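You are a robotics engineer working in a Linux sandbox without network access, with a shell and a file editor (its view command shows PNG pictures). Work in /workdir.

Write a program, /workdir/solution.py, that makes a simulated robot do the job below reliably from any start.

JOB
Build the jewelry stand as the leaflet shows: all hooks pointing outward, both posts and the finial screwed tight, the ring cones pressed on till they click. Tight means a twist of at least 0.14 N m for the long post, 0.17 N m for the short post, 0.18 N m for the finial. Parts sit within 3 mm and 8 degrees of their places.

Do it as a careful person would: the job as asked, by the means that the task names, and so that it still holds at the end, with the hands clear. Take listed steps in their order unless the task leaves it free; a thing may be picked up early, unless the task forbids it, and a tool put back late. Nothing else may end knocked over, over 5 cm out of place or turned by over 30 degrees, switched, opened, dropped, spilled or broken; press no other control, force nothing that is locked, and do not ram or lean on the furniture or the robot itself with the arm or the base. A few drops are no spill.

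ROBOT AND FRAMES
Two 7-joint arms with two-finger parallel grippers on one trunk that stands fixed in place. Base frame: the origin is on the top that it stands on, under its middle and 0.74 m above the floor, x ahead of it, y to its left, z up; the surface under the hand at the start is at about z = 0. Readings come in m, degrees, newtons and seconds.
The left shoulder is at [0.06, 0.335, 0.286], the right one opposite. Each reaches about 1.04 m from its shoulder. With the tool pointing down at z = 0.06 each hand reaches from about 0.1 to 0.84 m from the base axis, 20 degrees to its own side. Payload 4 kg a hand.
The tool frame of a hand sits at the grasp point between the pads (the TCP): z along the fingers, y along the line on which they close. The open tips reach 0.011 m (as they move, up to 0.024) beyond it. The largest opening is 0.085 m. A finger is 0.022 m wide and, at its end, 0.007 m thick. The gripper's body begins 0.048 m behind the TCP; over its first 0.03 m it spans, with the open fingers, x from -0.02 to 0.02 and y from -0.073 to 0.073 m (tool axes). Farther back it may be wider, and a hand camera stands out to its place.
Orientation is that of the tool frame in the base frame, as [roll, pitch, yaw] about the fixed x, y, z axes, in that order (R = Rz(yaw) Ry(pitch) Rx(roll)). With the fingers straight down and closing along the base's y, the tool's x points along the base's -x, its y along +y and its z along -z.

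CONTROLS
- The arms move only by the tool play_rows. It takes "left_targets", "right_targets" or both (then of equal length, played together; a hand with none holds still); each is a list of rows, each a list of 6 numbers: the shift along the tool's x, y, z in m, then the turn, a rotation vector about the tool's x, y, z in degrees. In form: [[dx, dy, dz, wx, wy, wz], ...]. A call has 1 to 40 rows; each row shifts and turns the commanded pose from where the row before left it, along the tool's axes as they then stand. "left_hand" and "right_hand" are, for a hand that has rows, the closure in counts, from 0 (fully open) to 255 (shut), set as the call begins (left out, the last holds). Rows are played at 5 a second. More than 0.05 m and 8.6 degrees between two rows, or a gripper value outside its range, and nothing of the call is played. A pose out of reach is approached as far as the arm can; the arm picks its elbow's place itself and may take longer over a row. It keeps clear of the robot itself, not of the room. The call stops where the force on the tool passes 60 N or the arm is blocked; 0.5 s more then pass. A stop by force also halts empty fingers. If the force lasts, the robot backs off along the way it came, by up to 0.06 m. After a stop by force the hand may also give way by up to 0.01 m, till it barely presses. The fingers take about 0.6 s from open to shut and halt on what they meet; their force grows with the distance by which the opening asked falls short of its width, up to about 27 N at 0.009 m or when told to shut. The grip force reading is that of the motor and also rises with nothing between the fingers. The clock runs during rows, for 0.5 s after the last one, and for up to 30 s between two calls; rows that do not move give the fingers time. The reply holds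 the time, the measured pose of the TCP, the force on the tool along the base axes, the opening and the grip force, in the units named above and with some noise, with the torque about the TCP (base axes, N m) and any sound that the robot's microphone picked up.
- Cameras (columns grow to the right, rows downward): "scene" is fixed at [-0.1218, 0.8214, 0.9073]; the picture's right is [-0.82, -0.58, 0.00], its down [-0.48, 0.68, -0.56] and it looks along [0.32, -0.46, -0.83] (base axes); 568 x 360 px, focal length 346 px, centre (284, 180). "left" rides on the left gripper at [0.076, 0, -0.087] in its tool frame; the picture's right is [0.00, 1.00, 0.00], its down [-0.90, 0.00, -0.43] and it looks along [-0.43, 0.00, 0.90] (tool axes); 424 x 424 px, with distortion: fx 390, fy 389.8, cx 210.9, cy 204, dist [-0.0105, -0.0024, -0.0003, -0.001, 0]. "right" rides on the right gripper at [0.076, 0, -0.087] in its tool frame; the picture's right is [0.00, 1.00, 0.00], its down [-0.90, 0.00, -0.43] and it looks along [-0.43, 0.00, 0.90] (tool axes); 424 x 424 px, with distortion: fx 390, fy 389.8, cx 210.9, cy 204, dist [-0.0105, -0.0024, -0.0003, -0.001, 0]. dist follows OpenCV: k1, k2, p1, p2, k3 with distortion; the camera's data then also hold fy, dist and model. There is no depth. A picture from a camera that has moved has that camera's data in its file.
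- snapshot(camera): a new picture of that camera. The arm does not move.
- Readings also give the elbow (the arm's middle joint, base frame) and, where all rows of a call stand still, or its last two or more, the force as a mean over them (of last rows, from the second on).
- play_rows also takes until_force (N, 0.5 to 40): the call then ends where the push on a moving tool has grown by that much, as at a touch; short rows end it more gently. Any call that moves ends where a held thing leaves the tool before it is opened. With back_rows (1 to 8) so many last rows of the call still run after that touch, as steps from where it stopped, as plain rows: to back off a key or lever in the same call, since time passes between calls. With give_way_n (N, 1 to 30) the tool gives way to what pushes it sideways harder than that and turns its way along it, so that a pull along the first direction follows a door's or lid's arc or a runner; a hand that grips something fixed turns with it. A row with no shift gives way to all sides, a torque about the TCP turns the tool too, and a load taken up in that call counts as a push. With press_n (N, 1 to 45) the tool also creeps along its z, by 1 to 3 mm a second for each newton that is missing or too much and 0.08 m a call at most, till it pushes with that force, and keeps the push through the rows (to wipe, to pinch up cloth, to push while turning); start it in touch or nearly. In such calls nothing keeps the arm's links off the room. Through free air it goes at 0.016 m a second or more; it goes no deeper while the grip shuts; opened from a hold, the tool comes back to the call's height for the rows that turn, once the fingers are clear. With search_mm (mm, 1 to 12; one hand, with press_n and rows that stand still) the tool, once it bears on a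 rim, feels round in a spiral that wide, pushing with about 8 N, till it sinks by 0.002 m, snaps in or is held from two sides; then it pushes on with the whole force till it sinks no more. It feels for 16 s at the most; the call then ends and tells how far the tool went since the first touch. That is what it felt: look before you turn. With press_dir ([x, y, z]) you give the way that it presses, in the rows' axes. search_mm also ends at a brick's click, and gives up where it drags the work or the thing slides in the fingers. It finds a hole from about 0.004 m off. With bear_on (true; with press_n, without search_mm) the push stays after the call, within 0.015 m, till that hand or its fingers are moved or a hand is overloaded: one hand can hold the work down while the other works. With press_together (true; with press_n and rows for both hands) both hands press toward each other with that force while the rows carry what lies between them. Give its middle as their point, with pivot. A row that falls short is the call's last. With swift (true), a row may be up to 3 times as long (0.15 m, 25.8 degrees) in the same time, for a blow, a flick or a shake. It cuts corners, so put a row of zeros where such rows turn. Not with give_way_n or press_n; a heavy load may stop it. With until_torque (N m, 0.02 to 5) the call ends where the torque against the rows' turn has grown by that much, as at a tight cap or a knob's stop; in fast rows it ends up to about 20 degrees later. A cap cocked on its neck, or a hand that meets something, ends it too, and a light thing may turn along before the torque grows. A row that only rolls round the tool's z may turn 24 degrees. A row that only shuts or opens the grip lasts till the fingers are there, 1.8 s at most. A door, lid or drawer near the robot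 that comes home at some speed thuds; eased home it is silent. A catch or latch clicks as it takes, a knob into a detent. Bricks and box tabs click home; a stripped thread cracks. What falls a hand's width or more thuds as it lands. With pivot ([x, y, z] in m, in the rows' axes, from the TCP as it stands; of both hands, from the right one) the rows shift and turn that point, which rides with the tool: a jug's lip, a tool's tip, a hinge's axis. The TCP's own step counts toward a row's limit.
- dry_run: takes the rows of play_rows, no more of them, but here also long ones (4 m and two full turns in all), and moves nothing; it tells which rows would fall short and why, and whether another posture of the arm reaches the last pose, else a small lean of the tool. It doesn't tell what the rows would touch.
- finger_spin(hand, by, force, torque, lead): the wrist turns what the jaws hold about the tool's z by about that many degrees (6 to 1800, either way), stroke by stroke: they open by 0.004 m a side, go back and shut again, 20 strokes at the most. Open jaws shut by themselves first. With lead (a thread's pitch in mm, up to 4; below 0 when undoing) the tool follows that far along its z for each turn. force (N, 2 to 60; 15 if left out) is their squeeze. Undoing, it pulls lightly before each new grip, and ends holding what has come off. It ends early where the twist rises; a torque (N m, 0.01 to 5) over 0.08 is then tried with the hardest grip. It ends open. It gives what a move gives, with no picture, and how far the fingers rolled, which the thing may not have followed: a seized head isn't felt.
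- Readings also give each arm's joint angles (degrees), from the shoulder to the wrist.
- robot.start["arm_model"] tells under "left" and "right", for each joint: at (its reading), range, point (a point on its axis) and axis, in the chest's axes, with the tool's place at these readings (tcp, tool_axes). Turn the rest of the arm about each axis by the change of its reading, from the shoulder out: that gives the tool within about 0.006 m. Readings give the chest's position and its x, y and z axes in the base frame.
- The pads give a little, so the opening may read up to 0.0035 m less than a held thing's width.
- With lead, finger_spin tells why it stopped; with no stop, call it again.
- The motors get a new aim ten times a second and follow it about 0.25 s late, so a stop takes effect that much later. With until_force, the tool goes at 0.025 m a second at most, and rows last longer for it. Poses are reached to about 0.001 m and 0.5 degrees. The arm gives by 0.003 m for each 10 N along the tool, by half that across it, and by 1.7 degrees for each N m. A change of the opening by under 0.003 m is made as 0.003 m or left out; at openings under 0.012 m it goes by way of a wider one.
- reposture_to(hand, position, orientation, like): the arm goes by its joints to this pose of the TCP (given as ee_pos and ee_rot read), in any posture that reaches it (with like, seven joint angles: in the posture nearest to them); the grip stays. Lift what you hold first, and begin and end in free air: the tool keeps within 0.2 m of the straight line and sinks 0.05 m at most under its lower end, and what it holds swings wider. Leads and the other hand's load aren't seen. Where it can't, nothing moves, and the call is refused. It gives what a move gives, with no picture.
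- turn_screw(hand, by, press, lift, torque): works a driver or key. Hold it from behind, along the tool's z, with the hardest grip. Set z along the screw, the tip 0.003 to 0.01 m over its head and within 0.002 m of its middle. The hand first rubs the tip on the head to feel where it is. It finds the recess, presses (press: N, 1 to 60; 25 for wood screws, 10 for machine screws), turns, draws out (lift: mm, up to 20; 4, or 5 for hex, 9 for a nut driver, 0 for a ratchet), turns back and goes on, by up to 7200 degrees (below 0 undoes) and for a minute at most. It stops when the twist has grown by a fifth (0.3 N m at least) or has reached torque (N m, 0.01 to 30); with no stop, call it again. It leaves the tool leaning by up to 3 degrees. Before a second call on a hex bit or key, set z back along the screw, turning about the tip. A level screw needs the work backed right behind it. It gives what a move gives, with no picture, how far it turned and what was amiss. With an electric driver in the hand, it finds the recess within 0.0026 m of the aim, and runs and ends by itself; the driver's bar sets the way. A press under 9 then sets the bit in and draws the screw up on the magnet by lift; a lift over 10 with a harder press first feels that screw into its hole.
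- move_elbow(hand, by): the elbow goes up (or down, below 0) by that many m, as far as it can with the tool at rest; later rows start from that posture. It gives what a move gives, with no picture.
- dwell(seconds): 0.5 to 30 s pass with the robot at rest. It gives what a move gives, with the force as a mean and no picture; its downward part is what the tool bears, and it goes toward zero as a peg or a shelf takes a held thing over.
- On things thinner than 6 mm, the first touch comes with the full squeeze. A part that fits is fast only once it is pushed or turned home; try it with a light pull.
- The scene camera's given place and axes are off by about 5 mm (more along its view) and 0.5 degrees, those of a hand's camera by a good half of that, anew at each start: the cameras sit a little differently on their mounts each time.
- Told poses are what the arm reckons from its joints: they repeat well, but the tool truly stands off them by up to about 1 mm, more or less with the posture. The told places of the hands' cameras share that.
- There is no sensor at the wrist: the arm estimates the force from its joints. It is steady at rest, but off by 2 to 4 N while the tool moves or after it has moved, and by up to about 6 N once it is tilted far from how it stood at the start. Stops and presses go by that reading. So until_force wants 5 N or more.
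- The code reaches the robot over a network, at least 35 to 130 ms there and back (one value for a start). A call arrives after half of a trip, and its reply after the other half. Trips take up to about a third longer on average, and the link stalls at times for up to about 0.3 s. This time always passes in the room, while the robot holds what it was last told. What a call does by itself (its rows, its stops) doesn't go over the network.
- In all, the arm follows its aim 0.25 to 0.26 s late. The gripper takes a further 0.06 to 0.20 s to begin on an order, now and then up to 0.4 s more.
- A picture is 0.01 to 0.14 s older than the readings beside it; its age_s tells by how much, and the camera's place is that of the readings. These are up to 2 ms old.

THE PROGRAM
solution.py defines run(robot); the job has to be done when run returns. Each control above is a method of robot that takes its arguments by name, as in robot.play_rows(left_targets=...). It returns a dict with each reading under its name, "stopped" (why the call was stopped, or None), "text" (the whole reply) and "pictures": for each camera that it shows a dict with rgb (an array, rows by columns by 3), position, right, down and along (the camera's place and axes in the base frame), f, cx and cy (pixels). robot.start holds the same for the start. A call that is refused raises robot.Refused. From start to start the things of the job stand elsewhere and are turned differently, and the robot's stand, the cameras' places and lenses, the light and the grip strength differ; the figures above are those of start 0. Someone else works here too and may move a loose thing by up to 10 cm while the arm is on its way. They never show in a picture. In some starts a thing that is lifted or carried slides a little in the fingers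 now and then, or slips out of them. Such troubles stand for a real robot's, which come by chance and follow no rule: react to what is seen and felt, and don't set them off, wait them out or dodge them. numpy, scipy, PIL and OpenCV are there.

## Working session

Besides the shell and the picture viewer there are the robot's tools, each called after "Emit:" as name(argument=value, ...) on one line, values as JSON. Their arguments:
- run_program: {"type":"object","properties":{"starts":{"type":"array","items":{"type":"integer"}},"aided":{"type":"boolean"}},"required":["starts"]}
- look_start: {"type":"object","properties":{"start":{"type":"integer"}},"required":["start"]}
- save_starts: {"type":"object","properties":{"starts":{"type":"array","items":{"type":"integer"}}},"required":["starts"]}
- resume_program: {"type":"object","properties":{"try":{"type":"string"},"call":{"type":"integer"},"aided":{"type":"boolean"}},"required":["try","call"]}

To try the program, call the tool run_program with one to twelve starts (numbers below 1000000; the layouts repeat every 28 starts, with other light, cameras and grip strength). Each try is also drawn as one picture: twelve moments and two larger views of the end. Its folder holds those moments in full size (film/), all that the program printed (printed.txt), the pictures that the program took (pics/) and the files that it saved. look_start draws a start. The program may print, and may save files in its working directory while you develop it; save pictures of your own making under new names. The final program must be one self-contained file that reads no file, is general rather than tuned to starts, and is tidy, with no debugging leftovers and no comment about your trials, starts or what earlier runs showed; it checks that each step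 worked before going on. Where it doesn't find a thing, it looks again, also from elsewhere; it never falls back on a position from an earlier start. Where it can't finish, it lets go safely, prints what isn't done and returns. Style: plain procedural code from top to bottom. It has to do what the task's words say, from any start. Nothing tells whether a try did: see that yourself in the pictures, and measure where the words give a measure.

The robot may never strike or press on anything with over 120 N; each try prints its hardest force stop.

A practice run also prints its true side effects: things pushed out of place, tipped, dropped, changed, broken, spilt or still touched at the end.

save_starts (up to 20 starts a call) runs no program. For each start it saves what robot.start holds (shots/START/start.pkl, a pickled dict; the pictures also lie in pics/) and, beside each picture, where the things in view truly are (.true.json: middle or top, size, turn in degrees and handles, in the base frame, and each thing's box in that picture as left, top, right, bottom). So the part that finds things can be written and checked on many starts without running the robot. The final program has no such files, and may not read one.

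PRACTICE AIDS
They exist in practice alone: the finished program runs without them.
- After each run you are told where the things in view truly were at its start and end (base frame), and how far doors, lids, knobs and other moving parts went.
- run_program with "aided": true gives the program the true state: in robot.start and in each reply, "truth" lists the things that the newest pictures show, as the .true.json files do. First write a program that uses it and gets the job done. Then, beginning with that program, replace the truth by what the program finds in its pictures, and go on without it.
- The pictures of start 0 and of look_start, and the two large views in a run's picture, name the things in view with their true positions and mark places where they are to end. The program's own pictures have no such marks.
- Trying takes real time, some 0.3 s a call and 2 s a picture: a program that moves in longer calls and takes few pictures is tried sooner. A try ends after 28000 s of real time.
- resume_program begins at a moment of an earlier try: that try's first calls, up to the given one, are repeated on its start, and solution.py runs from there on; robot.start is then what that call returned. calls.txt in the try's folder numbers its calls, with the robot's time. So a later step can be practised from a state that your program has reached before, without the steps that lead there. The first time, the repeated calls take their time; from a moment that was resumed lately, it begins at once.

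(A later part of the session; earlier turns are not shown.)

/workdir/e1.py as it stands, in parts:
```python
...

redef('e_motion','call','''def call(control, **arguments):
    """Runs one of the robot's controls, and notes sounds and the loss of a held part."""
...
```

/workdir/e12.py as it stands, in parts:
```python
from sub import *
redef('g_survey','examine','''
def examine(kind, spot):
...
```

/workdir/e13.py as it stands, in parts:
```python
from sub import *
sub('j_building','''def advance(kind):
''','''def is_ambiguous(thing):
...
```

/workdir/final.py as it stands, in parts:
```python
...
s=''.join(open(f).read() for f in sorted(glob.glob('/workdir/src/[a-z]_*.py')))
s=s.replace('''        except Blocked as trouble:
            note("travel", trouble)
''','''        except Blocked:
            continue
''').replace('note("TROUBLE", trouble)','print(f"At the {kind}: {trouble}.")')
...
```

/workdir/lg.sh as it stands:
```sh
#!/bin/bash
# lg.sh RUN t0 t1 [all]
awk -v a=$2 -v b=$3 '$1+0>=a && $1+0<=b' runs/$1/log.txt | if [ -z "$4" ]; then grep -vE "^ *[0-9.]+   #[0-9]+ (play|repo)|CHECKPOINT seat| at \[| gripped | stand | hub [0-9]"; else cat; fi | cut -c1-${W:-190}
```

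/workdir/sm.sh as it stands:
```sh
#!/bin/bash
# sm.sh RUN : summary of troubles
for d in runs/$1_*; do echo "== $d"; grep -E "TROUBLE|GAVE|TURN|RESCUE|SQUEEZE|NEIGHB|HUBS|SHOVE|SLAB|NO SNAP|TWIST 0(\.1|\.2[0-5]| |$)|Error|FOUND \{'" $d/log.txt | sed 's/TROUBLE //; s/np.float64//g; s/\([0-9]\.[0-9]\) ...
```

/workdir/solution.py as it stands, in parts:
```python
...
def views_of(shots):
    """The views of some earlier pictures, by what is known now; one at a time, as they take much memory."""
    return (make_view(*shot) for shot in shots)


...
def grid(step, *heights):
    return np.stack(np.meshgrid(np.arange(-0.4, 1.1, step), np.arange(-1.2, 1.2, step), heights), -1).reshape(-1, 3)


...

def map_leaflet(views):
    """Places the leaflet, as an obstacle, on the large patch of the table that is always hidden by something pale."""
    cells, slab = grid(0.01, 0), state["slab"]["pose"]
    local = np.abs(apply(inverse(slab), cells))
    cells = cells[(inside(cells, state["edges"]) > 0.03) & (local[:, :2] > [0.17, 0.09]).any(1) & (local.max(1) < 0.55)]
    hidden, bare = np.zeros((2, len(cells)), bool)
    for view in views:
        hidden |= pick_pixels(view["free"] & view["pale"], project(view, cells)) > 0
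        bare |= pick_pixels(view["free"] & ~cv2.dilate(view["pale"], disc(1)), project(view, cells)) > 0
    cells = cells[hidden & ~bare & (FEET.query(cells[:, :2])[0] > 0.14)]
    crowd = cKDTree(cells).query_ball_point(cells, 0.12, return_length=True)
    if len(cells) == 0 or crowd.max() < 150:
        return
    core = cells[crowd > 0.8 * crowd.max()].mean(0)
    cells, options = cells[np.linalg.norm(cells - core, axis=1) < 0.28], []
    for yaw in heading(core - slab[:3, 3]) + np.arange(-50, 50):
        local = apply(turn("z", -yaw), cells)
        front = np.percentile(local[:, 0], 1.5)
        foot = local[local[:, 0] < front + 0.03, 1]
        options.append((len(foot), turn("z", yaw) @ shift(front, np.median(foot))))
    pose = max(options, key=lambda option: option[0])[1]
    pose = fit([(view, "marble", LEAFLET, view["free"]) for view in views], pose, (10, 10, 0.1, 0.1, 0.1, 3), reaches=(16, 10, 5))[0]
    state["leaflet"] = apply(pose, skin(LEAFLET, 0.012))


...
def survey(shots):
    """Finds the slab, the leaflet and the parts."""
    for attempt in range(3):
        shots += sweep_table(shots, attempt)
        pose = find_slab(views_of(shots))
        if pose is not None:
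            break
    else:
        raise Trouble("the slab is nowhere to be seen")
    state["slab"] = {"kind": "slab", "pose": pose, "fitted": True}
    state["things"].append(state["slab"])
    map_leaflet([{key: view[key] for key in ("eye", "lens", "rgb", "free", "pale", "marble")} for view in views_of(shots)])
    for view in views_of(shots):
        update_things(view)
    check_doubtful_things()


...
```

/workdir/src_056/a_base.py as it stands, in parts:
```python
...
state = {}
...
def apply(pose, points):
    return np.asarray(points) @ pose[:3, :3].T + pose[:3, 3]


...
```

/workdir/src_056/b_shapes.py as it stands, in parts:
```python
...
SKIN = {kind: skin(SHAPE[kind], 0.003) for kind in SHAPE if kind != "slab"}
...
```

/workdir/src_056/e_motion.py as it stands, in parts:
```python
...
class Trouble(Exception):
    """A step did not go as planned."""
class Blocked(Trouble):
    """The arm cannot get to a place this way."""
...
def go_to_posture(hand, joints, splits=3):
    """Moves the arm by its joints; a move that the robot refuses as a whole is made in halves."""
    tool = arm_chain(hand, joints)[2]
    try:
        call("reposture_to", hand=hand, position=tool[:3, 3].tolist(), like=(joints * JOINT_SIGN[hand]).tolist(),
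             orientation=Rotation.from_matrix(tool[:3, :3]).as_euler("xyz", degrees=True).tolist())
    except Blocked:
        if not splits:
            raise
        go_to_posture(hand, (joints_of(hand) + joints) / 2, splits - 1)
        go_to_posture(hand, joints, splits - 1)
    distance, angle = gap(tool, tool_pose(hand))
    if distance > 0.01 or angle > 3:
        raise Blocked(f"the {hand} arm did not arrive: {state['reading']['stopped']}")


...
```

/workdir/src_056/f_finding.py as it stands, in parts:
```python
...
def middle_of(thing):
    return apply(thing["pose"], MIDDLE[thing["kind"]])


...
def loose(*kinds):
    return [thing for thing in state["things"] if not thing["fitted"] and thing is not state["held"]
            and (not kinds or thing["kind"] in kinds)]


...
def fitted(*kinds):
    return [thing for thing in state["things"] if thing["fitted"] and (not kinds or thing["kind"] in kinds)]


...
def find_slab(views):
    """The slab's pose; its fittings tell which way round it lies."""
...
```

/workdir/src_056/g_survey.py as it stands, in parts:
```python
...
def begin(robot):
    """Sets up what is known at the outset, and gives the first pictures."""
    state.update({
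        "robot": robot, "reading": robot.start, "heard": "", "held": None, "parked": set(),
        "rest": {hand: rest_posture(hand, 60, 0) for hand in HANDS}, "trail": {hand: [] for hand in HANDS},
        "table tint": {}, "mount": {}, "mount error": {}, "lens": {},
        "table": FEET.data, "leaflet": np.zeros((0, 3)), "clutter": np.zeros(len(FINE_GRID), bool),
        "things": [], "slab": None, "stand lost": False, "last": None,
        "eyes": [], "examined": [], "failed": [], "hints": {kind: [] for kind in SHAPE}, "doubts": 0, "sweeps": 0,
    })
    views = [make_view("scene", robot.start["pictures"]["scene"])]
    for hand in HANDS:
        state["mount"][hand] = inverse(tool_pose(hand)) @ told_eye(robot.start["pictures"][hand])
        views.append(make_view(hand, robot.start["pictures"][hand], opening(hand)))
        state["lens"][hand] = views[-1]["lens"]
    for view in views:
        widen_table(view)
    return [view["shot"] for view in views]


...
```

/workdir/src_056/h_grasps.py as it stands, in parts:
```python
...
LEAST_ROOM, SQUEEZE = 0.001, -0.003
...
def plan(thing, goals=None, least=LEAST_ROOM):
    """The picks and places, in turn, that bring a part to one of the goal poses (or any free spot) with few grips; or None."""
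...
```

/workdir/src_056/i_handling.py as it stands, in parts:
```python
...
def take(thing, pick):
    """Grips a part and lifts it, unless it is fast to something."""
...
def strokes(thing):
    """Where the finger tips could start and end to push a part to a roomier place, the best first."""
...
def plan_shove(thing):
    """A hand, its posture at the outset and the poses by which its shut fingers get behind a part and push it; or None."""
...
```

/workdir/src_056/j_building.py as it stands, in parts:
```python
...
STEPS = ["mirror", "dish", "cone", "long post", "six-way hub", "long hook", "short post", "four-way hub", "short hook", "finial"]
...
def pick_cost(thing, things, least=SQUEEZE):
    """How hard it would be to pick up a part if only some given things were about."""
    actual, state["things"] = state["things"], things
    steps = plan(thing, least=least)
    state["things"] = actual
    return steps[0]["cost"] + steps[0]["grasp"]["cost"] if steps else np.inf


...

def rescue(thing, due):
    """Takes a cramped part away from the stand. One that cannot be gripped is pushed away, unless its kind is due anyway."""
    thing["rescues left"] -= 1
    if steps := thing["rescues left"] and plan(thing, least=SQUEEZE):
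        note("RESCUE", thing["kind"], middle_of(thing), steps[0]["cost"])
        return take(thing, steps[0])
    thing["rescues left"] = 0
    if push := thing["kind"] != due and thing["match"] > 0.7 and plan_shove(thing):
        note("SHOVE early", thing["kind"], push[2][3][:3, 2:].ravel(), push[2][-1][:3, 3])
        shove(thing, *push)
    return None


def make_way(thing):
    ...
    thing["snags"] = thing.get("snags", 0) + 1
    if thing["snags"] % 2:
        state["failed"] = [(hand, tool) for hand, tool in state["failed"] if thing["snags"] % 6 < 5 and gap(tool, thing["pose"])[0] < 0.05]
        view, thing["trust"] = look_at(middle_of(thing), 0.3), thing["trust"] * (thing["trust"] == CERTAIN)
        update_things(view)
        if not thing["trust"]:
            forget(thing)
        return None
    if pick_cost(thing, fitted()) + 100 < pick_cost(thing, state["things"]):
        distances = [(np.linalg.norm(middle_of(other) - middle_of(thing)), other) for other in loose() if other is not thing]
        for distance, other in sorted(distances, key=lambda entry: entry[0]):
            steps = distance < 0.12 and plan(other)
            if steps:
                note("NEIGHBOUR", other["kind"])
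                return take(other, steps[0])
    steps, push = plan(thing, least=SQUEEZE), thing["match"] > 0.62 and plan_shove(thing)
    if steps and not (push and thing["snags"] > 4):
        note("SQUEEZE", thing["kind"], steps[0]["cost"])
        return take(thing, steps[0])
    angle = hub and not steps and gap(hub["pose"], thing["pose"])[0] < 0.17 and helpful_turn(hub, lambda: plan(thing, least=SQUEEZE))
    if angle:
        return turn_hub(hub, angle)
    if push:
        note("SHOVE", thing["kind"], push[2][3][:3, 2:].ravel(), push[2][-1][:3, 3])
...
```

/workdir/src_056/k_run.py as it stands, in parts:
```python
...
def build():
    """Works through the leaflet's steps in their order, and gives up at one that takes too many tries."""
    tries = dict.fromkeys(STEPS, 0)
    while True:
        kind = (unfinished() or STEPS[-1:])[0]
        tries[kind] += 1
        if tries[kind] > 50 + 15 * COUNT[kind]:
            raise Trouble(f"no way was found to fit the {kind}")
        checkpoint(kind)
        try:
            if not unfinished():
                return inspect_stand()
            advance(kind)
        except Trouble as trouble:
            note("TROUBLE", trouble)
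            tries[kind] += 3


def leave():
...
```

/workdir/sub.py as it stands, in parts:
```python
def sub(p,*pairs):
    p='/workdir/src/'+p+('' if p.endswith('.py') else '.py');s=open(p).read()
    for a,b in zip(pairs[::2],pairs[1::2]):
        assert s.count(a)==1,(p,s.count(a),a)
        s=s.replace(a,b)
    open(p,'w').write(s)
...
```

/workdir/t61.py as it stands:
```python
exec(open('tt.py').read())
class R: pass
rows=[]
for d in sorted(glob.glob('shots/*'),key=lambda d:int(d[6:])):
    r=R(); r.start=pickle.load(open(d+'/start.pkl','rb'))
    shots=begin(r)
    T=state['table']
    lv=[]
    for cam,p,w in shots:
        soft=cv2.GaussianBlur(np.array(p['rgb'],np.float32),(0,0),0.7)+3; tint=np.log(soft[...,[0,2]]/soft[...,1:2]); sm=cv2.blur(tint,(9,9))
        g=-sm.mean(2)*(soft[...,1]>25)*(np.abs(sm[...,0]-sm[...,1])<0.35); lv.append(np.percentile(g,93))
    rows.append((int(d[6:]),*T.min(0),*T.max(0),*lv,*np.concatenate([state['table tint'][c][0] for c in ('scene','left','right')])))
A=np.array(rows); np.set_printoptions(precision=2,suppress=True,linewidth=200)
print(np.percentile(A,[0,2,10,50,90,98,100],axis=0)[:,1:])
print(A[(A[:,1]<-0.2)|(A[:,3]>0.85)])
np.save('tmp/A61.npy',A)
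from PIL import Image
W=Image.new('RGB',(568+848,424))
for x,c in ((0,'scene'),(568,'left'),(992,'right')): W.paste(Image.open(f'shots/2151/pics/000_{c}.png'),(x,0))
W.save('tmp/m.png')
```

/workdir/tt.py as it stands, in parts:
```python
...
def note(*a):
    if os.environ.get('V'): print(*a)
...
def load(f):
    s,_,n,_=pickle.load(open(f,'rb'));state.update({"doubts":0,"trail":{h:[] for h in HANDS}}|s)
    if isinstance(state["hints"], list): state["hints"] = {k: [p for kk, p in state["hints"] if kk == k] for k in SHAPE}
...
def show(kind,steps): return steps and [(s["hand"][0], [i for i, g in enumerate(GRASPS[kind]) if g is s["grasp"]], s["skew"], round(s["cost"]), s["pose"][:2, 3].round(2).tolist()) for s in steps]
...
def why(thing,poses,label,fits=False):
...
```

Emit:
save_starts(starts=[4001,4002,4003,4004,4005,4006,4007,4008,4009,4010,4011,4012,4013,4014,4015,4016,4017,4018,4019,4020])

```text
shots/4001: start.pkl, pics/000_scene.true.json, pics/000_right.true.json, pics/000_left.true.json
shots/4002: start.pkl, pics/000_scene.true.json, pics/000_right.true.json, pics/000_left.true.json
shots/4003: start.pkl, pics/000_scene.true.json, pics/000_right.true.json, pics/000_left.true.json
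shots/4004: start.pkl, pics/000_scene.true.json, pics/000_right.true.json, pics/000_left.true.json
shots/4005: start.pkl, pics/000_scene.true.json, pics/000_right.true.json, pics/000_left.true.json
shots/4006: start.pkl, pics/000_scene.true.json, pics/000_right.true.json, pics/000_left.true.json
shots/4007: start.pkl, pics/000_scene.true.json, pics/000_right.true.json, pics/000_left.true.json
shots/4008: start.pkl, pics/000_scene.true.json, pics/000_right.true.json, pics/000_left.true.json
shots/4009: start.pkl, pics/000_scene.true.json, pics/000_right.true.json, pics/000_left.true.json
shots/4010: start.pkl, pics/000_scene.true.json, pics/000_right.true.json, pics/000_left.true.json
shots/4011: start.pkl, pics/000_scene.true.json, pics/000_right.true.json, pics/000_left.true.json
shots/4012: start.pkl, pics/000_scene.true.json, pics/000_right.true.json, pics/000_left.true.json
shots/4013: start.pkl, pics/000_scene.true.json, pics/000_right.true.json, pics/000_left.true.json
shots/4014: start.pkl, pics/000_scene.true.json, pics/000_right.true.json, pics/000_left.true.json
shots/4015: start.pkl, pics/000_scene.true.json, pics/000_right.true.json, pics/000_left.true.json
shots/4016: start.pkl, pics/000_scene.true.json, pics/000_right.true.json, pics/000_left.true.json
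shots/4017: start.pkl, pics/000_scene.true.json, pics/000_right.true.json, pics/000_left.true.json
shots/4018: start.pkl, pics/000_scene.true.json, pics/000_right.true.json, pics/000_left.true.json
shots/4019: start.pkl, pics/000_scene.true.json, pics/000_right.true.json, pics/000_left.true.json
shots/4020: start.pkl, pics/000_scene.true.json, pics/000_right.true.json, pics/000_left.true.json
```

Emit:
save_starts(starts=[4021,4022,4023,4024,4025,4026,4027,4028,4029,4030,4031,4032,4033,4034,4035,4036,4037,4038,4039,4040])

```text
shots/4021: start.pkl, pics/000_scene.true.json, pics/000_right.true.json, pics/000_left.true.json
shots/4022: start.pkl, pics/000_scene.true.json, pics/000_right.true.json, pics/000_left.true.json
shots/4023: start.pkl, pics/000_scene.true.json, pics/000_right.true.json, pics/000_left.true.json
shots/4024: start.pkl, pics/000_scene.true.json, pics/000_right.true.json, pics/000_left.true.json
shots/4025: start.pkl, pics/000_scene.true.json, pics/000_right.true.json, pics/000_left.true.json
shots/4026: start.pkl, pics/000_scene.true.json, pics/000_right.true.json, pics/000_left.true.json
shots/4027: start.pkl, pics/000_scene.true.json, pics/000_right.true.json, pics/000_left.true.json
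shots/4028: start.pkl, pics/000_scene.true.json, pics/000_right.true.json, pics/000_left.true.json
shots/4029: start.pkl, pics/000_scene.true.json, pics/000_right.true.json, pics/000_left.true.json
shots/4030: start.pkl, pics/000_scene.true.json, pics/000_right.true.json, pics/000_left.true.json
shots/4031: start.pkl, pics/000_scene.true.json, pics/000_right.true.json, pics/000_left.true.json
shots/4032: start.pkl, pics/000_scene.true.json, pics/000_right.true.json, pics/000_left.true.json
shots/4033: start.pkl, pics/000_scene.true.json, pics/000_right.true.json, pics/000_left.true.json
shots/4034: start.pkl, pics/000_scene.true.json, pics/000_right.true.json, pics/000_left.true.json
shots/4035: start.pkl, pics/000_scene.true.json, pics/000_right.true.json, pics/000_left.true.json
shots/4036: start.pkl, pics/000_scene.true.json, pics/000_right.true.json, pics/000_left.true.json
shots/4037: start.pkl, pics/000_scene.true.json, pics/000_right.true.json, pics/000_left.true.json
shots/4038: start.pkl, pics/000_scene.true.json, pics/000_right.true.json, pics/000_left.true.json
shots/4039: start.pkl, pics/000_scene.true.json, pics/000_right.true.json, pics/000_left.true.json
shots/4040: start.pkl, pics/000_scene.true.json, pics/000_right.true.json, pics/000_left.true.json
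```

```bash
cd /workdir && export OMP_NUM_THREADS=1 OPENBLAS_NUM_THREADS=1; python t61.py; python - <<'EOF'
import pickle,glob,numpy as np
r=[]
for d in glob.glob('shots/*'):
    p=pickle.load(open(d+'/start.pkl','rb'))['pictures']['scene']
    r.append((round(float(np.linalg.norm(np.array(p['position'])-[.35,0,0])),2),int(d[6:]),int(d[6:])%28,p['f']))
print(sorted(r)[-10:]); print(sorted(r)[:4])
EOF
```

```text
[[-0.41 -1.11  0.72  0.36  0.11  0.16  0.17 -0.34 -0.32 -0.28 -0.32 -0.3  -0.29]
 [-0.2  -1.06  0.73  0.42  0.17  0.18  0.18 -0.29 -0.27 -0.25 -0.28 -0.26 -0.27]
 [-0.11 -0.99  0.76  0.5   0.18  0.19  0.19 -0.24 -0.25 -0.23 -0.25 -0.24 -0.24]
 [-0.07 -0.71  0.78  0.75  0.2   0.21  0.21 -0.19 -0.2  -0.18 -0.2  -0.19 -0.2 ]
 [-0.06 -0.47  0.79  1.    0.22  0.23  0.23 -0.14 -0.15 -0.14 -0.15 -0.16 -0.15]
 [-0.05 -0.37  1.12  1.1   0.23  0.25  0.24 -0.12 -0.12 -0.12 -0.13 -0.13 -0.12]
 [-0.05 -0.33  1.25  1.11  0.25  0.26  0.24 -0.07 -0.1  -0.1  -0.09 -0.11 -0.11]]
[[  13.     -0.15   -0.37    1.24    0.92    0.2     0.2     0.2    -0.23   -0.17   -0.15   -0.22   -0.19   -0.19]
 [1021.     -0.21   -0.53    1.25    1.04    0.2     0.21    0.2    -0.16   -0.23   -0.15   -0.24   -0.16   -0.23]
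 [1049.     -0.41   -0.55    1.14    0.81    0.18    0.2     0.21   -0.07   -0.26   -0.17   -0.2    -0.14   -0.25]
 [1077.     -0.37   -0.5     1.12    0.79    0.21    0.21    0.21   -0.21   -0.2    -0.14   -0.25   -0.21   -0.19]
 [3009.     -0.38   -0.48    0.92    0.73    0.19    0.19    0.19   -0.23   -0.12   -0.23   -0.13   -0.23   -0.13]
 [4017.     -0.18   -0.48    1.12    1.04    0.2     0.2     0.21   -0.21   -0.17   -0.14   -0.22   -0.19   -0.21]]
[(2.29, 4023, 19, 494.5), (2.36, 3015, 19, 494.5), (2.4, 1018, 10, 494.5), (2.42, 1002, 22, 494.5), (2.44, 1069, 5, 494.5), (2.48, 1041, 5, 494.5), (2.5, 1066, 2, 494.5), (2.54, 1045, 9, 494.5), (2.68, 3014, 18, 494.5), (3.0, 2151, 23, 494.5)]
[(1.02, 14, 14, 436.6), (1.03, 4018, 14, 381.1), (1.05, 12, 12, 384.9), (1.06, 1008, 0, 354.6)]
```

```bash
cd /workdir && ls runs/056_start2130 | head -100 | tr '\n' ' '; W=1500 ./sm.sh 056 | grep -A3 2130 | head -20; grep -n "RESCUE\|SQUEEZE\|SHOVE\|NEIGH" runs/056_start2130/printed.txt | head
```

```text
c0054.pkl c0061.pkl c0071.pkl c0078.pkl c0080.pkl c0089.pkl c0095.pkl c0097.pkl c0104.pkl c0115.pkl c0127.pkl c0137.pkl c0139.pkl c0150.pkl c0156.pkl c0162.pkl c0172.pkl c0182.pkl c0190.pkl c0193.pkl c0204.pkl c0206.pkl c0209.pkl c0238.pkl c0240.pkl c0271.pkl c0273.pkl c0297.pkl c0299.pkl c0328.pkl c0330.pkl c0359.pkl c0361.pkl c0385.pkl c0387.pkl c0416.pkl c0419.pkl c0451.pkl c0453.pkl c0479.pkl c0481.pkl c0510.pkl c0512.pkl c0513.pkl calls.txt film film.png log.txt pics printed.txt solution.py v001.pkl v002.pkl v003.pkl v004.pkl v005.pkl v006.pkl v007.pkl v008.pkl v009.pkl v010.pkl v011.pkl v012.pkl v013.pkl v014.pkl v015.pkl v016.pkl v017.pkl v018.pkl v019.pkl v020.pkl v021.pkl v022.pkl v023.pkl v024.pkl v025.pkl v026.pkl v027.pkl v028.pkl v029.pkl v030.pkl v031.pkl v032.pkl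 v033.pkl v034.pkl v035.pkl v036.pkl v037.pkl v038.pkl v039.pkl v040.pkl v041.pkl v042.pkl v043.pkl v044.pkl v045.pkl v046.pkl v047.pkl v048.pkl v049.pkl == runs/056_start2130
89 RESCUE cone [ 0.1 -0.3  0.0] 694.1 | 138 cone was not gripped well | 138 RESCUE cone [ 0.1 -0.3  0.0] 695.2 | 165 cone was not gripped well | 464 there was no way to fit a cone | 535 a cone was missing | 559 there was no way to fit a cone | 622 a cone was missing | 653 there was no way to fit a cone | 710 a cone was missing | 732 there was no way to fit a cone | 797 a cone was missing | 823 there was no way to fit a cone | 885 a cone was missing | 914 there was no way to fit a cone | 974 a cone was missing | 1001 there was no way to fit a cone | 1062 a cone was missing | 1090 there was no way to fit a cone | 1157 a cone was missing | 1187 there was no way to fit a cone | 1251 a cone was missing | 1277 there was no way to fit a cone | 1339 a cone was missing | 1364 there was no way to fit a cone | 1364 GAVE UP no way was found to fit cone | 

== runs/056_start2134
```

```bash
cd /workdir && export OMP_NUM_THREADS=1 OPENBLAS_NUM_THREADS=1; ./lg.sh 056_start2130 80 200 all | cut -c1-220 | head -40; cat > t70.py <<'EOF'
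exec(open('tt.py').read())
for c in ('c0054','c0061','c0071','c0078','c0206'):
    load(f'runs/056_start2130/{c}.pkl'); print(c)
    near=[t for t in loose() if np.linalg.norm(middle_of(t)[:2]-[.14,-.34])<.13]
    for t in near:
        t0=time.time()
        print(' ',t['kind'],middle_of(t).round(3),'z',t['pose'][:3,2].round(2),round(t['match'],2),'alone',pick_cost(t,fitted()),'all',pick_cost(t,state['things']),'roomy',pick_cost(t,state['things'],LEAST_ROOM),'alone roomy',pick_cost(t,fitted(),LEAST_ROOM),'shove',bool(plan_shove(t)),round(time.time()-t0))
EOF
python t70.py; ls runs/056_start2130/pics | head -50 | tr '\n' ' '
```

```text
   80.6   #46 repost r  [0.5192, -0.5959, 0.4928] F [-0.1, 3.3, -0.5] w 0.0851 1.0 
   80.6   #47 picture 20 right
   84.7   #48 repost r  [0.6635, -0.658, 0.2778] F [0.7, 0.5, 0.3] w 0.0851 1.0 
   84.7   #49 picture 21 right
   86.0   #50 play_r r {'hand': 106} [0.6635, -0.658, 0.2778] F [0.3, 0.6, 0.4] w 0.05  
   86.0   #51 picture 22 right
   87.4   #52 play_r r {'hand': 210} [0.6634, -0.658, 0.2777] F [0.6, 0.5, 0.5] w 0.0151  
   87.4   #53 picture 23 right
   89.0   #54 play_r r {'hand': 0} [0.6633, -0.6579, 0.2781] F [0.5, 0.7, -0.4] w 0.0851  
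   89.0 FOUND {}
   89.0 CHECKPOINT mirror 54
   89.0 RESCUE cone [ 0.1499 -0.3434  0.0087] 694.1164
  124.3   #55 repost r  [0.1521, -0.3383, 0.0808] F [1.7, -0.1, 0.4] w 0.0851 1.0 
  124.3   #56 picture 24 right
  124.3 spot cone 0.9949 1.0 [ 0.1389 -0.3168  0.0151]
  127.5   #57 play_r r {'hand': 48} [0.1517, -0.3417, 0.0517] F [-0.3, -1.5, 1.5] w 0.0691  
  129.7   #58 play_r r {'uforce': 10} [0.1527, -0.341, 0.0215] F [-0.8, -0.4, 2.2] w 0.0691  
  135.3   #59 play_r r {'hand': 255} [0.1528, -0.3407, 0.0224] F [-0.3, 0.1, 5.8] w 0.0625  
  135.3 gripped 0.0625 0.0593 [ 0.0001 -0.     -0.0012]
  136.3   #60 play_r r {'hand': 48} [0.1525, -0.3406, 0.0215] F [-1.4, -0.8, 1.8] w 0.0688  
  138.1   #61 play_r r  [0.1517, -0.3408, 0.0814] F [-0.3, -0.6, -2.1] w 0.0688  
  138.1 TROUBLE the cone was not gripped well
  138.1 CHECKPOINT mirror 61
  138.1 RESCUE cone [ 0.1501 -0.3459  0.0092] 695.2825
  142.8   #62 repost r  [0.3417, -0.4882, 0.2386] F [0.7, 0.4, -0.2] w 0.0688 1.0 
  145.2   #63 repost r  [0.2343, -0.6329, 0.5094] F [2.8, 1.2, -0.1] w 0.0688 5.0 
  150.1   #64 repost l  [0.5204, 0.0185, 0.3325] F [-0.9, 1.6, 0.1] w 0.0851 2.0 
  155.0   #65 repost l  [0.1517, -0.3412, 0.0815] F [1.2, 1.1, -0.6] w 0.0851 0.0 
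  155.0   #66 picture 25 left
  155.0 spot cone 0.9667 1.0 [ 0.1353 -0.315   0.015 ]
  158.1   #67 play_r l {'hand': 48} [0.1493, -0.3385, 0.051] F [1.1, 1.4, -0.7] w 0.0691  
  160.2   #68 play_r l {'uforce': 10} [0.1484, -0.3393, 0.0209] F [-0.4, 1.3, 0.6] w 0.0691  
  161.9   #69 play_r l {'hand': 255} [0.1497, -0.3403, 0.0269] F [0.6, 3.2, 7.6] w 0.0036  
  161.9 gripped 0.0036 0.0593 [-0.003   0.0015 -0.0047]
  163.7   #70 play_r l {'hand': 48} [0.1497, -0.3399, 0.0268] F [0.6, 2.1, -0.1] w 0.0688  
  165.6   #71 play_r l  [0.1487, -0.339, 0.0814] F [0.8, 0.9, -2.3] w 0.0688  
  165.6 TROUBLE the cone was not gripped well
  165.6 CHECKPOINT mirror 71
  165.6 CHECKPOINT mirror 71
  165.6 PLAN mirror [('l', [0], 0, 19, [0.32, 0.07]), ('l', [0], 0, 21, [0.33, -0.04])]
c0054
  cone [ 0.15  -0.343  0.009] z [ 0.35 -0.92 -0.19] 1.0 alone 453.2695499479479 all 1094.116358819379 roomy inf alone roomy 453.2695499479479 shove False 9
  finial [ 0.266 -0.359  0.013] z [-0.99 -0.11  0.  ] 0.79 alone 2.938201937938928 all 2.938201937938928 roomy 2.938201937938928 alone roomy 2.938201937938928 shove True 4
  long hook [ 0.184 -0.361  0.007] z [-0.38  0.93  0.  ] 0.93 alone 5.572985042839612 all 5.572985042839612 roomy 5.572985042839612 alone roomy 5.572985042839612 shove True 2
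c0061
  cone [ 0.15  -0.346  0.009] z [ 0.35 -0.92 -0.19] 0.99 alone 517.0428740265207 all 1095.282486782181 roomy inf alone roomy 517.0428740265207 shove False 9
  finial [ 0.266 -0.359  0.013] z [-0.99 -0.11  0.  ] 0.79 alone 2.938201937938928 all 2.938201937938928 roomy 2.938201937938928 alone roomy 2.938201937938928 shove True 3
  long hook [ 0.184 -0.364  0.007] z [-0.38  0.93  0.  ] 0.88 alone 8.524000517008195 all 22.115958752349293 roomy 22.115958752349293 alone roomy 8.524000517008195 shove True 3
c0071
  cone [ 0.147 -0.344  0.009] z [ 0.37 -0.91 -0.19] 0.92 alone inf all inf roomy inf alone roomy inf shove False 9
  finial [ 0.266 -0.359  0.013] z [-0.99 -0.11  0.  ] 0.79 alone 82.93820193793893 all 82.93820193793893 roomy 82.93820193793893 alone roomy 82.93820193793893 shove True 4
  long hook [ 0.184 -0.364  0.007] z [-0.38  0.93  0.  ] 0.88 alone 142.1522148050273 all 142.1522148050273 roomy 142.1522148050273 alone roomy 142.1522148050273 shove True 4
c0078
  cone [ 0.147 -0.344  0.009] z [ 0.37 -0.91 -0.19] 0.92 alone inf all inf roomy inf alone roomy inf shove False 9
  finial [ 0.266 -0.359  0.013] z [-0.99 -0.11  0.  ] 0.79 alone 82.93820193793893 all 82.93820193793893 roomy 82.93820193793893 alone roomy 82.93820193793893 shove True 4
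  long hook [ 0.184 -0.364  0.007] z [-0.38  0.93  0.  ] 0.88 alone 142.1522148050273 all 142.1522148050273 roomy 142.1522148050273 alone roomy 142.1522148050273 shove True 5
c0206
  finial [ 0.267 -0.359  0.013] z [-0.99 -0.11  0.  ] 0.87 alone 82.94596601461163 all 82.94596601461163 roomy 82.94596601461163 alone roomy 82.94596601461163 shove True 9
  cone [ 0.1   -0.366  0.009] z [-0.59 -0.78 -0.19] 0.92 alone inf all inf roomy inf alone roomy inf shove False 12
  long hook [ 0.16  -0.336  0.007] z [-0.31  0.95  0.  ] 0.8 alone 62.37121415098959 all 62.37121415098959 roomy 62.37121415098959 alone roomy 62.37121415098959 shove True 3
000_left.json 000_left.png 000_right.json 000_right.png 000_scene.json 000_scene.png 004_left.json 004_left.png 007_left.json 007_left.png 010_left.json 010_left.png 012_left.json 012_left.png 018_left.json 018_left.png 020_left.json 020_left.png 023_left.json 023_left.png 025_left.json 025_left.png 028_left.json 028_left.png 030_left.json 030_left.png 032_left.json 032_left.png 036_left.json 036_left.png 038_left.json 038_left.png 040_left.json 040_left.png 046_right.json 046_right.png 048_right.json 048_right.png 051_right.json 051_right.png 053_right.json 053_right.png 056_right.json 056_right.png 058_right.json 058_right.png 061_right.json 061_right.png 063_right.json 063_right.png 
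```

```bash
cd /workdir && ls runs/056_start2130/pics/*.png | sed -n 24,32p; python - <<'EOF'
from PIL import Image
import glob
fs=sorted(glob.glob('/workdir/runs/056_start2130/pics/*.png'))[26:28]
W=Image.new('RGB',(848*2,848))
for i,f in enumerate(fs): W.paste(Image.open(f).resize((848,848)),(848*i,0))
W.resize((1272,636)).save('/workdir/tmp/m.png')
EOF
```

```text
runs/056_start2130/pics/061_right.png
runs/056_start2130/pics/063_right.png
runs/056_start2130/pics/065_right.png
runs/056_start2130/pics/069_right.png
runs/056_start2130/pics/082_left.png
runs/056_start2130/pics/092_left.png
runs/056_start2130/pics/099_left.png
runs/056_start2130/pics/107_left.png
runs/056_start2130/pics/109_left.png
```

View /workdir/tmp/m.png

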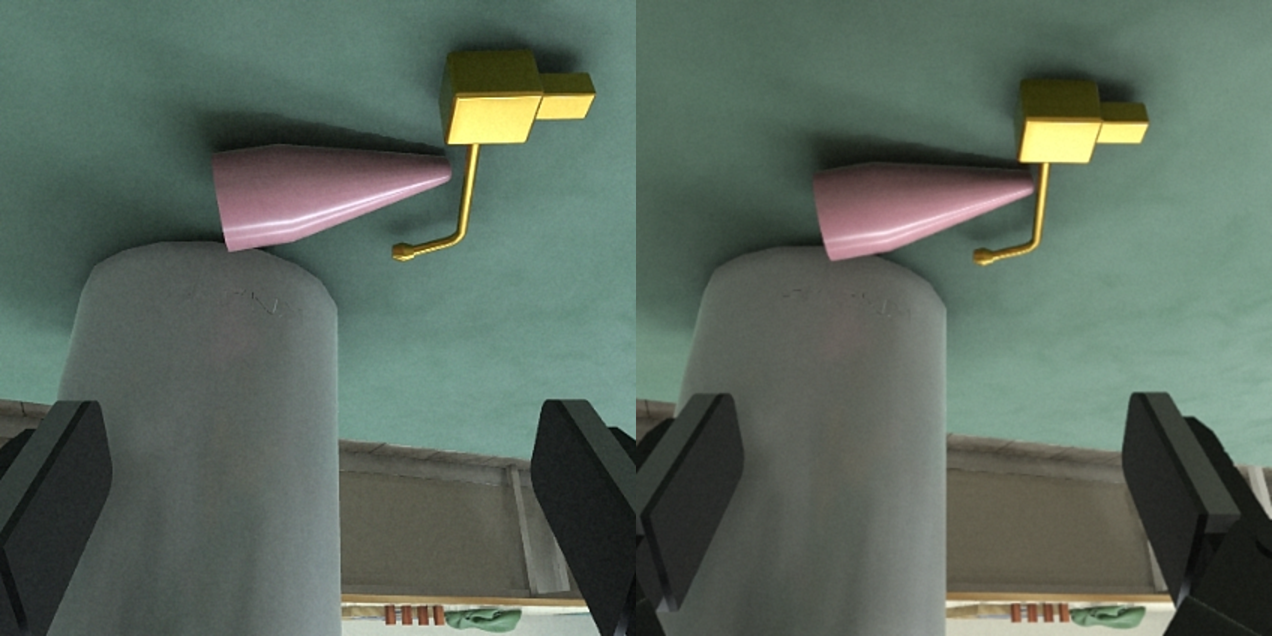

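```bash
cd /workdir && export OMP_NUM_THREADS=1 OPENBLAS_NUM_THREADS=1; cat > e71.py <<'EOF'
from sub import *
sub('j_building','''def rescue(thing, due):
    """Takes a cramped part away from the stand. One that cannot be gripped is pushed away, unless its kind is due anyway."""
    thing["rescues left"] -= 1
''','''def neighbour_in_way(thing):
    """A loose part that hampers the grip on another, with the pick that removes it; or None."""
    alone, skin = pick_cost(thing, fitted()), cKDTree(apply(thing["pose"], SKIN[thing["kind"]]))
    near = 0.08 if alone + 100 < pick_cost(thing, state["things"]) else 0.03 * np.isinf(alone)
    distances = [(skin.query(apply(other["pose"], SKIN[other["kind"]]))[0].min(), other) for other in loose() if other is not thing]
    for distance, other in sorted(distances, key=lambda entry: entry[0]):
        if steps := distance < near and other.get("shifts", 0) < 4 and plan(other):
            note("NEIGHBOUR", other["kind"])
            other["shifts"] = other.get("shifts", 0) + 1
            return other, steps[0]
    return None


def rescue(thing, due):
    """Takes a cramped part away from the stand. One that cannot be gripped is pushed away, unless its kind is due anyway."""
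    if neighbour := not plan(thing) and neighbour_in_way(thing):
        return take(*neighbour)
    thing["rescues left"] -= 1
''','''    if pick_cost(thing, fitted()) + 100 < pick_cost(thing, state["things"]):
        distances = [(np.linalg.norm(middle_of(other) - middle_of(thing)), other) for other in loose() if other is not thing]
        for distance, other in sorted(distances, key=lambda entry: entry[0]):
            steps = distance < 0.12 and plan(other)
            if steps:
                note("NEIGHBOUR", other["kind"])
                return take(other, steps[0])
''','''    if neighbour := neighbour_in_way(thing):
        return take(*neighbour)
''')
sub('e_motion','''    if distance > 0.01 or angle > 3:
        raise Blocked(''','''    if distance > 0.01 or angle > 3:
        state["knocks"] += "force" in str(state["reading"]["stopped"])
        raise Blocked(''')
sub('g_survey','''"doubts": 0, "sweeps": 0,''','''"doubts": 0, "sweeps": 0, "knocks": 0,''')
sub('k_run','''    """Works through the leaflet's steps in their order, and gives up at one that takes too many tries."""
    tries = dict.fromkeys(STEPS, 0)
    while True:
''','''    """Works through the leaflet's steps in their order, and gives up at one that takes too many tries."""
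    tries = dict.fromkeys(STEPS, 0)
    while state["knocks"] < 3:
''','''            tries[kind] += 3
''','''            tries[kind] += 3
    raise Trouble("the arms keep meeting something that was not seen")
''')
EOF
python e71.py; sed -i 's/state.update({"doubts":0,/state.update({"knocks":0,"doubts":0,/' tt.py; cat src/T_a.py; cat > t71.py <<'EOF'
exec(open('tt.py').read())
for c in ('c0054','c0206'):
    load(f'runs/056_start2130/{c}.pkl'); print(c)
    t=min(loose('cone'),key=lambda t:np.linalg.norm(middle_of(t)[:2]-[.14,-.34]))
    n=neighbour_in_way(t); print(n and n[0]['kind'])
    state['things']=[x for x in state['things'] if x is not n[0]]; state['failed']=[]
    print(show('cone',plan(t,least=SQUEEZE)), len(strokes(t)), bool(plan_shove(t)))
    why(t,[t['pose']],'c')
    print(state['slab']['pose'][:3,[0,3]].T)
    print([np.round(s,3).tolist() for s in strokes(t)[:24:3]])
EOF
python t71.py
```

```text
RESUME = None
def run(robot):
    t0, left = time.time(), []
    try:
        if RESUME:
            restore(robot, RESUME)
        else:
            survey(begin(robot))
            note("FOUND", {k: n for k in SHAPE for n in [sum(t["kind"] == k for t in state["things"])] if n != COUNT[k]})
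        while True:
            try:
                build()
                note("HUBS", [misalignment(h) for h in fitted("six-way hub", "four-way hub")])
                break
            except Trouble as e:
                kind = (unfinished() or ["look"])[0]
                log("GAVE UP", e)
                left.append(kind)
                break
        checkpoint("leave")
        leave()
    except Exception:
        log(traceback.format_exc())
        left.append("CRASH")
    checkpoint("end")
    print(left, round(state["reading"]["time"]), round(time.time() - t0), __import__("resource").getrusage(0).ru_maxrss // 1024, "MB")
c0054
long hook
[('r', [12], 0, 53, [0.14, -0.31]), ('r', [12], 0, 21, [0.42, -0.41])] 25 True
c left [(12, 32, 13, 18), (8, 32, 3, 3), (13, 45, 1, 1), (9, 36, -27, -27), (0, 209, -41, -41), (1, 43, -41, -41), (6, 52, -41, -41), (4, 80, -49, -49)]
c right [(12, 53, 13, 18), (20, 293, 3, -10), (22, 274, 3, -11), (24, 257, 2, -12)]
[[ 0.0016 -1.     -0.0045]
 [ 0.2844 -0.1441 -0.0003]]
[[[0.141, -0.292, 0.0], [0.163, -0.417, 0.0]], [[0.124, -0.299, 0.0], [0.187, -0.408, 0.0]], [[0.159, -0.293, 0.0], [0.144, -0.378, 0.0]], [[0.157, -0.385, 0.0], [0.137, -0.27, 0.0]], [[0.157, -0.385, 0.0], [0.144, -0.309, 0.0]], [[0.172, -0.305, 0.0], [0.132, -0.374, 0.0]], [[0.129, -0.361, 0.0], [0.177, -0.321, 0.0]], [[0.177, -0.321, 0.0], [0.092, -0.392, 0.0]]]
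c0206
long hook
None 22 False
c left [(28, 41, -30, -39), (29, 39, -33, -39), (4, 42, -46, -53), (5, 31, -46, -63), (6, 102, -66, -66), (30, 42, -61, -66), (31, 17, -61, -66), (0, 146, -68, -68)]
c right [(20, 312, -40, -53), (22, 313, -41, -53)]
[[ 0.     -1.     -0.0045]
 [ 0.2843 -0.1464 -0.0003]]
[[[0.092, -0.32, 0.0], [0.113, -0.44, 0.0]], [[0.109, -0.315, 0.0], [0.087, -0.44, 0.0]], [[0.077, -0.347, 0.0], [0.127, -0.389, 0.0]], [[0.092, -0.32, 0.0], [0.106, -0.401, 0.0]], [[0.14, -0.333, 0.0], [0.043, -0.414, 0.0]], [[0.109, -0.315, 0.0], [0.094, -0.401, 0.0]], [[0.126, -0.321, 0.0], [0.083, -0.396, 0.0]], [[0.079, -0.403, 0.0], [0.118, -0.336, 0.0]]]
```

```bash
cd /workdir && export OMP_NUM_THREADS=1 OPENBLAS_NUM_THREADS=1; cat > e72.py <<'EOF'
from sub import *
sub('g_survey','''        pose = find_slab(views_of(shots))
        if pose is not None:
            break
    else:
        raise Trouble("the slab is nowhere to be seen")
    state["slab"] = {"kind": "slab", "pose": pose, "fitted": True}
    state["things"].append(state["slab"])
    map_leaflet([{key: view[key] for key in ("eye", "lens", "rgb", "free", "pale", "marble")} for view in views_of(shots)])
''','''        pose = find_slab(views_of(shots))
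        if pose is not None:
            map_leaflet(pose, [{key: view[key] for key in ("eye", "lens", "rgb", "free", "pale", "marble")} for view in views_of(shots)])
        if len(state["leaflet"]):
            break
    if pose is None:
        raise Trouble("the slab is nowhere to be seen")
    state["slab"] = {"kind": "slab", "pose": pose, "fitted": True}
    state["things"].append(state["slab"])
''')
sub('d_room','def map_leaflet(views):','def map_leaflet(slab, views):','''    cells, slab = grid(0.01, 0), state["slab"]["pose"]
''','''    cells = grid(0.01, 0)
''')
EOF
python e72.py; cat > t72.py <<'EOF'
import pickle,glob
exec(open('tt.py').read())
for d in sorted(glob.glob('runs/0[45]*_start*')):
    cs=sorted(glob.glob(d+'/c0*.pkl'))
    if cs:
        try: s=pickle.load(open(cs[0],'rb'))[0]
        except Exception as e: continue
        if not len(s['leaflet']): print(d,'no leaflet')
print('ok')
EOF
python t72.py; python final.py && cp solution.py tmp/final_057.py; ./b.sh a; cat src/f_finding.py; df -h /workdir | tail -1; nproc; free -g | head -2
```

```text
runs/056_start2151 no leaflet
ok
undefined set() 2212 lines; longest 159
2315 solution.py


# ---------------------------------------------------------------- finding things

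CERTAIN = 9


def middle_of(thing):
    return apply(thing["pose"], MIDDLE[thing["kind"]])


def is_upright(pose):
    return pose[2, 2] > 0.97


def loose(*kinds):
    return [thing for thing in state["things"] if not thing["fitted"] and thing is not state["held"]
            and (not kinds or thing["kind"] in kinds)]


def known(kind):
    return sum(thing["kind"] == kind for thing in state["things"])


def missing(kind):
    return known(kind) < COUNT[kind]


def fitted(*kinds):
    return [thing for thing in state["things"] if thing["fitted"] and (not kinds or thing["kind"] in kinds)]


def solids_of(things):
    return [solid for thing in things for solid in placed(FITTINGS if thing["kind"] == "slab" else SHAPE[thing["kind"]], thing["pose"])]


def usable_pixels(view, covers):
    """The pixels that the fingers, what they hold and some other things leave free."""
    return view["free"] & ~cv2.dilate(silhouette(view, solids_of(covers + [state["held"]] * bool(state["held"]))), disc(5))


def best_overlays(view, evidence, pixel, rests, floor, scale):
    """Slides the outlines of some kinds and resting poses over the evidence round a pixel, and gives their poses, the best first."""
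    small = cv2.resize(evidence, None, fx=scale, fy=scale, interpolation=cv2.INTER_AREA)
    rows, columns = np.nonzero(small > 0.1)
    spot, padded, overlays = back_project(view, pixel, floor + 0.01)[0], np.pad(small, 200), []
    for kind, rest in rests if len(rows) else ():
        period, tries = PERIOD[kind] if is_upright(rest) else 360, []
        for yaw in [0] if kind in ROUND and is_upright(rest) else range(0, period, 15 if period == 360 else 8):
            pose = shift(spot[0], spot[1], floor) @ turn("z", yaw) @ rest
            flats = [(project(view, solid) + 0.5) * scale - 0.5 for solid in placed(SHAPE[kind], pose)]
            low, high = np.floor(np.vstack(flats).min(0)).astype(int), np.ceil(np.vstack(flats).max(0)).astype(int)
            size = np.minimum(high - low + 1, 200)
            corner = np.array([columns.min(), rows.min()]) - size * 2 // 3
            end = np.array([columns.max(), rows.max()]) + size * 2 // 3 + 2
            window = padded[corner[1] + 200:end[1] + 200, corner[0] + 200:end[0] + 200]
            template = paint([flat - low for flat in flats], size[::-1]).astype(np.float32)
            _, gain, _, at = cv2.minMaxLoc(cv2.matchTemplate(window, template, cv2.TM_CCORR))
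            middle = apply(pose, MIDDLE[kind])
            moved = back_project(view, project(view, middle[None]) + (corner + at - low) / scale, middle[2])[0]
            tries.append((gain, kind, shift(*(moved - middle)) @ pose))
        overlays += sorted(tries, key=lambda overlay: -overlay[0])[:2]
    return [(kind, pose) for _, kind, pose in sorted(overlays, key=lambda overlay: -overlay[0])]


def fit_loose(kind, pose, play, *seen):
    """Fits a part to some views, each with its usable pixels: by colour, and metal also by sharp edges, as it mirrors what is round it."""
    pose, match, shown = fit([(view, COLOUR[kind], SHAPE[kind], free) for view, free in seen], pose, play)
    if COLOUR[kind] != "metal":
        return pose, match, shown
    crisp, sharpness, _ = fit([(view, "sharp", SHAPE[kind], free) for view, free in seen], pose, play, reaches=(5, 3, 2))
    if kind == "short hook":
        return crisp, max(sharpness - 0.05, (match + sharpness) / 2), shown
    return pose, (match + sharpness) / 2, shown


def right_metal(view, kind, mask):
    """Whether some pixels have the colour of a part's metal: silver for short hooks, or else brass, unless it glares."""
    brass = (view["brass"] * mask).sum() / max(1, (view["metal"] * mask).sum())
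    glare = (mask * (view["light"] > 1.9)).sum() > 0.2 * mask.sum()
    return COLOUR[kind] != "metal" or (brass < 0.5 if kind == "short hook" else brass > 0.25 or glare)


def judge(view, kind, pose, free, evidence):
    """Fits a resting part to a view and tells how well it explains what is there."""
    pose, match, shown = fit_loose(kind, pose, (6, 6, 0.2, 0.2, 0.2, 10), (view, free))
    mask = silhouette(view, placed(SHAPE[kind], pose))
    ring = cv2.dilate(mask, disc(8)) & ~mask & view["free"]
    ray = view["eye"][:3, 3] - pose[:3, 3]
    distance = np.linalg.norm(ray)
    end_on = kind in ROUND and kind != "dish" and abs(ray @ pose[:3, 2]) > 0.965 * distance
    match *= 1 if right_metal(view, kind, mask) else 0.4
    return {"kind": kind, "pose": pose, "fitted": False, "match": match, "shown": shown, "mask": mask,
            "gain": (evidence * mask).sum(), "green": ((view["table"] + view["wood"]) * ring).sum() / max(1, ring.sum()),
            "trust": match * shown / (0.3 + distance) / (1 + end_on)}


def search(view, colour, free):
    """The parts of one colour that a view shows lying about. What only looks a little like one is noted in the view."""
    found, wanted = [], [kind for kind in SHAPE if COLOUR[kind] == colour and (kind == "slab" or len(fitted(kind)) < COUNT[kind])]
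    left = (view[colour] > 0.4).astype(np.uint8) & free
    if colour != "marble":
        left &= cv2.dilate(bare_table(view), disc(30)) | view["slab"]
    count, labels = cv2.connectedComponents(cv2.dilate(left, disc(3)))
    for label in range(1, count):
        blob = left & (labels == label)
        while blob.any():
            pixel = np.argwhere(blob).mean(0)[::-1]
            spot = back_project(view, pixel, 0.01)[0]
            distance = np.linalg.norm(spot - view["eye"][:3, 3])
            area = blob.sum() * (1000 * distance / view["lens"][0, 0]) ** 2
            kinds = [kind for kind in wanted if area > LEAST_AREA[kind]]
            if not kinds or distance > 0.9 or inside(spot[None], state["edges"])[0] < 0:
                break
            on_slab = colour != "marble" and (np.abs(apply(inverse(state["slab"]["pose"]), spot)[:2]) < [0.145, 0.065]).all()
            evidence = (np.where(left & ~cv2.dilate(blob, disc(2)), 0.3, view[colour]) - 0.3).astype(np.float32) * free
            evidence = np.where(cv2.dilate(blob, disc(4)), evidence, np.minimum(evidence, 0))
            scale = min(1, distance / 0.45) / (5 if colour == "marble" else 1)
            overlays = best_overlays(view, evidence, pixel, [(kind, rest) for kind in kinds for rest in RESTS[kind]], SLAB_TOP * on_slab, scale)
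            judged = [judge(view, kind, pose, free, evidence) for kind, pose in overlays[:8]]
            best = max(judged, key=lambda thing: thing["gain"] * (0.3 + thing["match"]), default=None)
            if best is None or best["gain"] <= 0:
                break
            if best["match"] > 0.55 and best["shown"] > 0.45 and (on_slab or best["green"] > 0.3):
                found.append({key: best[key] for key in ("kind", "pose", "fitted", "match", "shown", "trust")})
            elif on_slab or best["green"] > 0.3:
                view["oddities"] += [(best["match"], kind, middle_of(best)) for kind in kinds if right_metal(view, kind, blob)]
            blob &= ~cv2.dilate(best["mask"], disc(3))
            free = free & ~best["mask"]
    return found


def find_slab(views):
    """The slab's pose; its fittings tell which way round it lies."""
    best = (0.5, None)
    for view in views:
        for thing in search(view, "marble", view["free"]):
            for yaw in (0, 180):
                sights = [(view, "marble", SHAPE["slab"], view["free"]), (view, "brass", FITTINGS, view["free"])]
                pose = fit(sights, thing["pose"] @ turn("z", yaw), (6, 6, 0.2, 0.2, 0.2, 5))[0]
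                _, match, shown = fit([(view, "sharp", FITTINGS, view["free"])], pose, (1, 1, 0.2, 0.2, 0.2, 0.5), reaches=(2,))
                best = max(best, (match * min(1, 0.4 + shown * thing["shown"]), pose), key=lambda option: option[0])
    return best[1]


def same_place(one, other):
    """Whether two findings are of the same part."""
    distance = np.linalg.norm(middle_of(one)[:2] - middle_of(other)[:2])
    if distance > 0.07 or COLOUR[one["kind"]] != COLOUR[other["kind"]]:
        return False
    first, second = [apply(thing["pose"], SKIN[thing["kind"]])[:, :2] for thing in (one, other)]
    return distance < 0.013 or any((cKDTree(a).query(b)[0] < 0.002).mean() > 0.4 for a, b in ((first, second), (second, first)))


def update_things(view):
    """Brings the list of loose parts up to date with a view."""
    for thing in loose():
        pixels = project(view, apply(thing["pose"], SKIN[thing["kind"]]))
        empty = np.maximum(view["table"] + view["wood"], view["slab"] * (thing["kind"] != "short hook") * (1 - view[COLOUR[thing["kind"]]]))
        if pick_pixels(empty * view["free"], pixels).mean() > 0.7:
            forget(thing)
    free, found = usable_pixels(view, fitted()), []
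    for colour in ("teal", "pink", "metal"):
        found += search(view, colour, free)
        free = free & ~cv2.dilate(silhouette(view, solids_of(found)), disc(2))
    for new in found:
        beside = [other["kind"] for other in found if other["kind"] != new["kind"] and same_place(other, new)]
        old = sorted([thing for thing in loose() if thing["kind"] not in beside and same_place(thing, new)], key=lambda thing: -thing["trust"])
        if not old:
            state["things"].append(new)
        elif new["trust"] > 0.85 * old[0]["trust"]:
            old[0].update(new)
            for thing in old[1:]:
                forget(thing)
    map_clutter(view)


def forget(thing):
    """Strikes a part off the list and notes its last place, to look there if it is missed; first of all if it has been in hand."""
    state["things"] = [other for other in state["things"] if other is not thing]
    hints = state["hints"][thing["kind"]]
    hints.insert(0 if "grip" in thing else len(hints), middle_of(thing) * [1, 1, 0])
/dev/vda        252G   24G   58G  30% /
1
               total        used        free      shared  buff/cache   available
Mem:               3           0           3           0           0           3
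```

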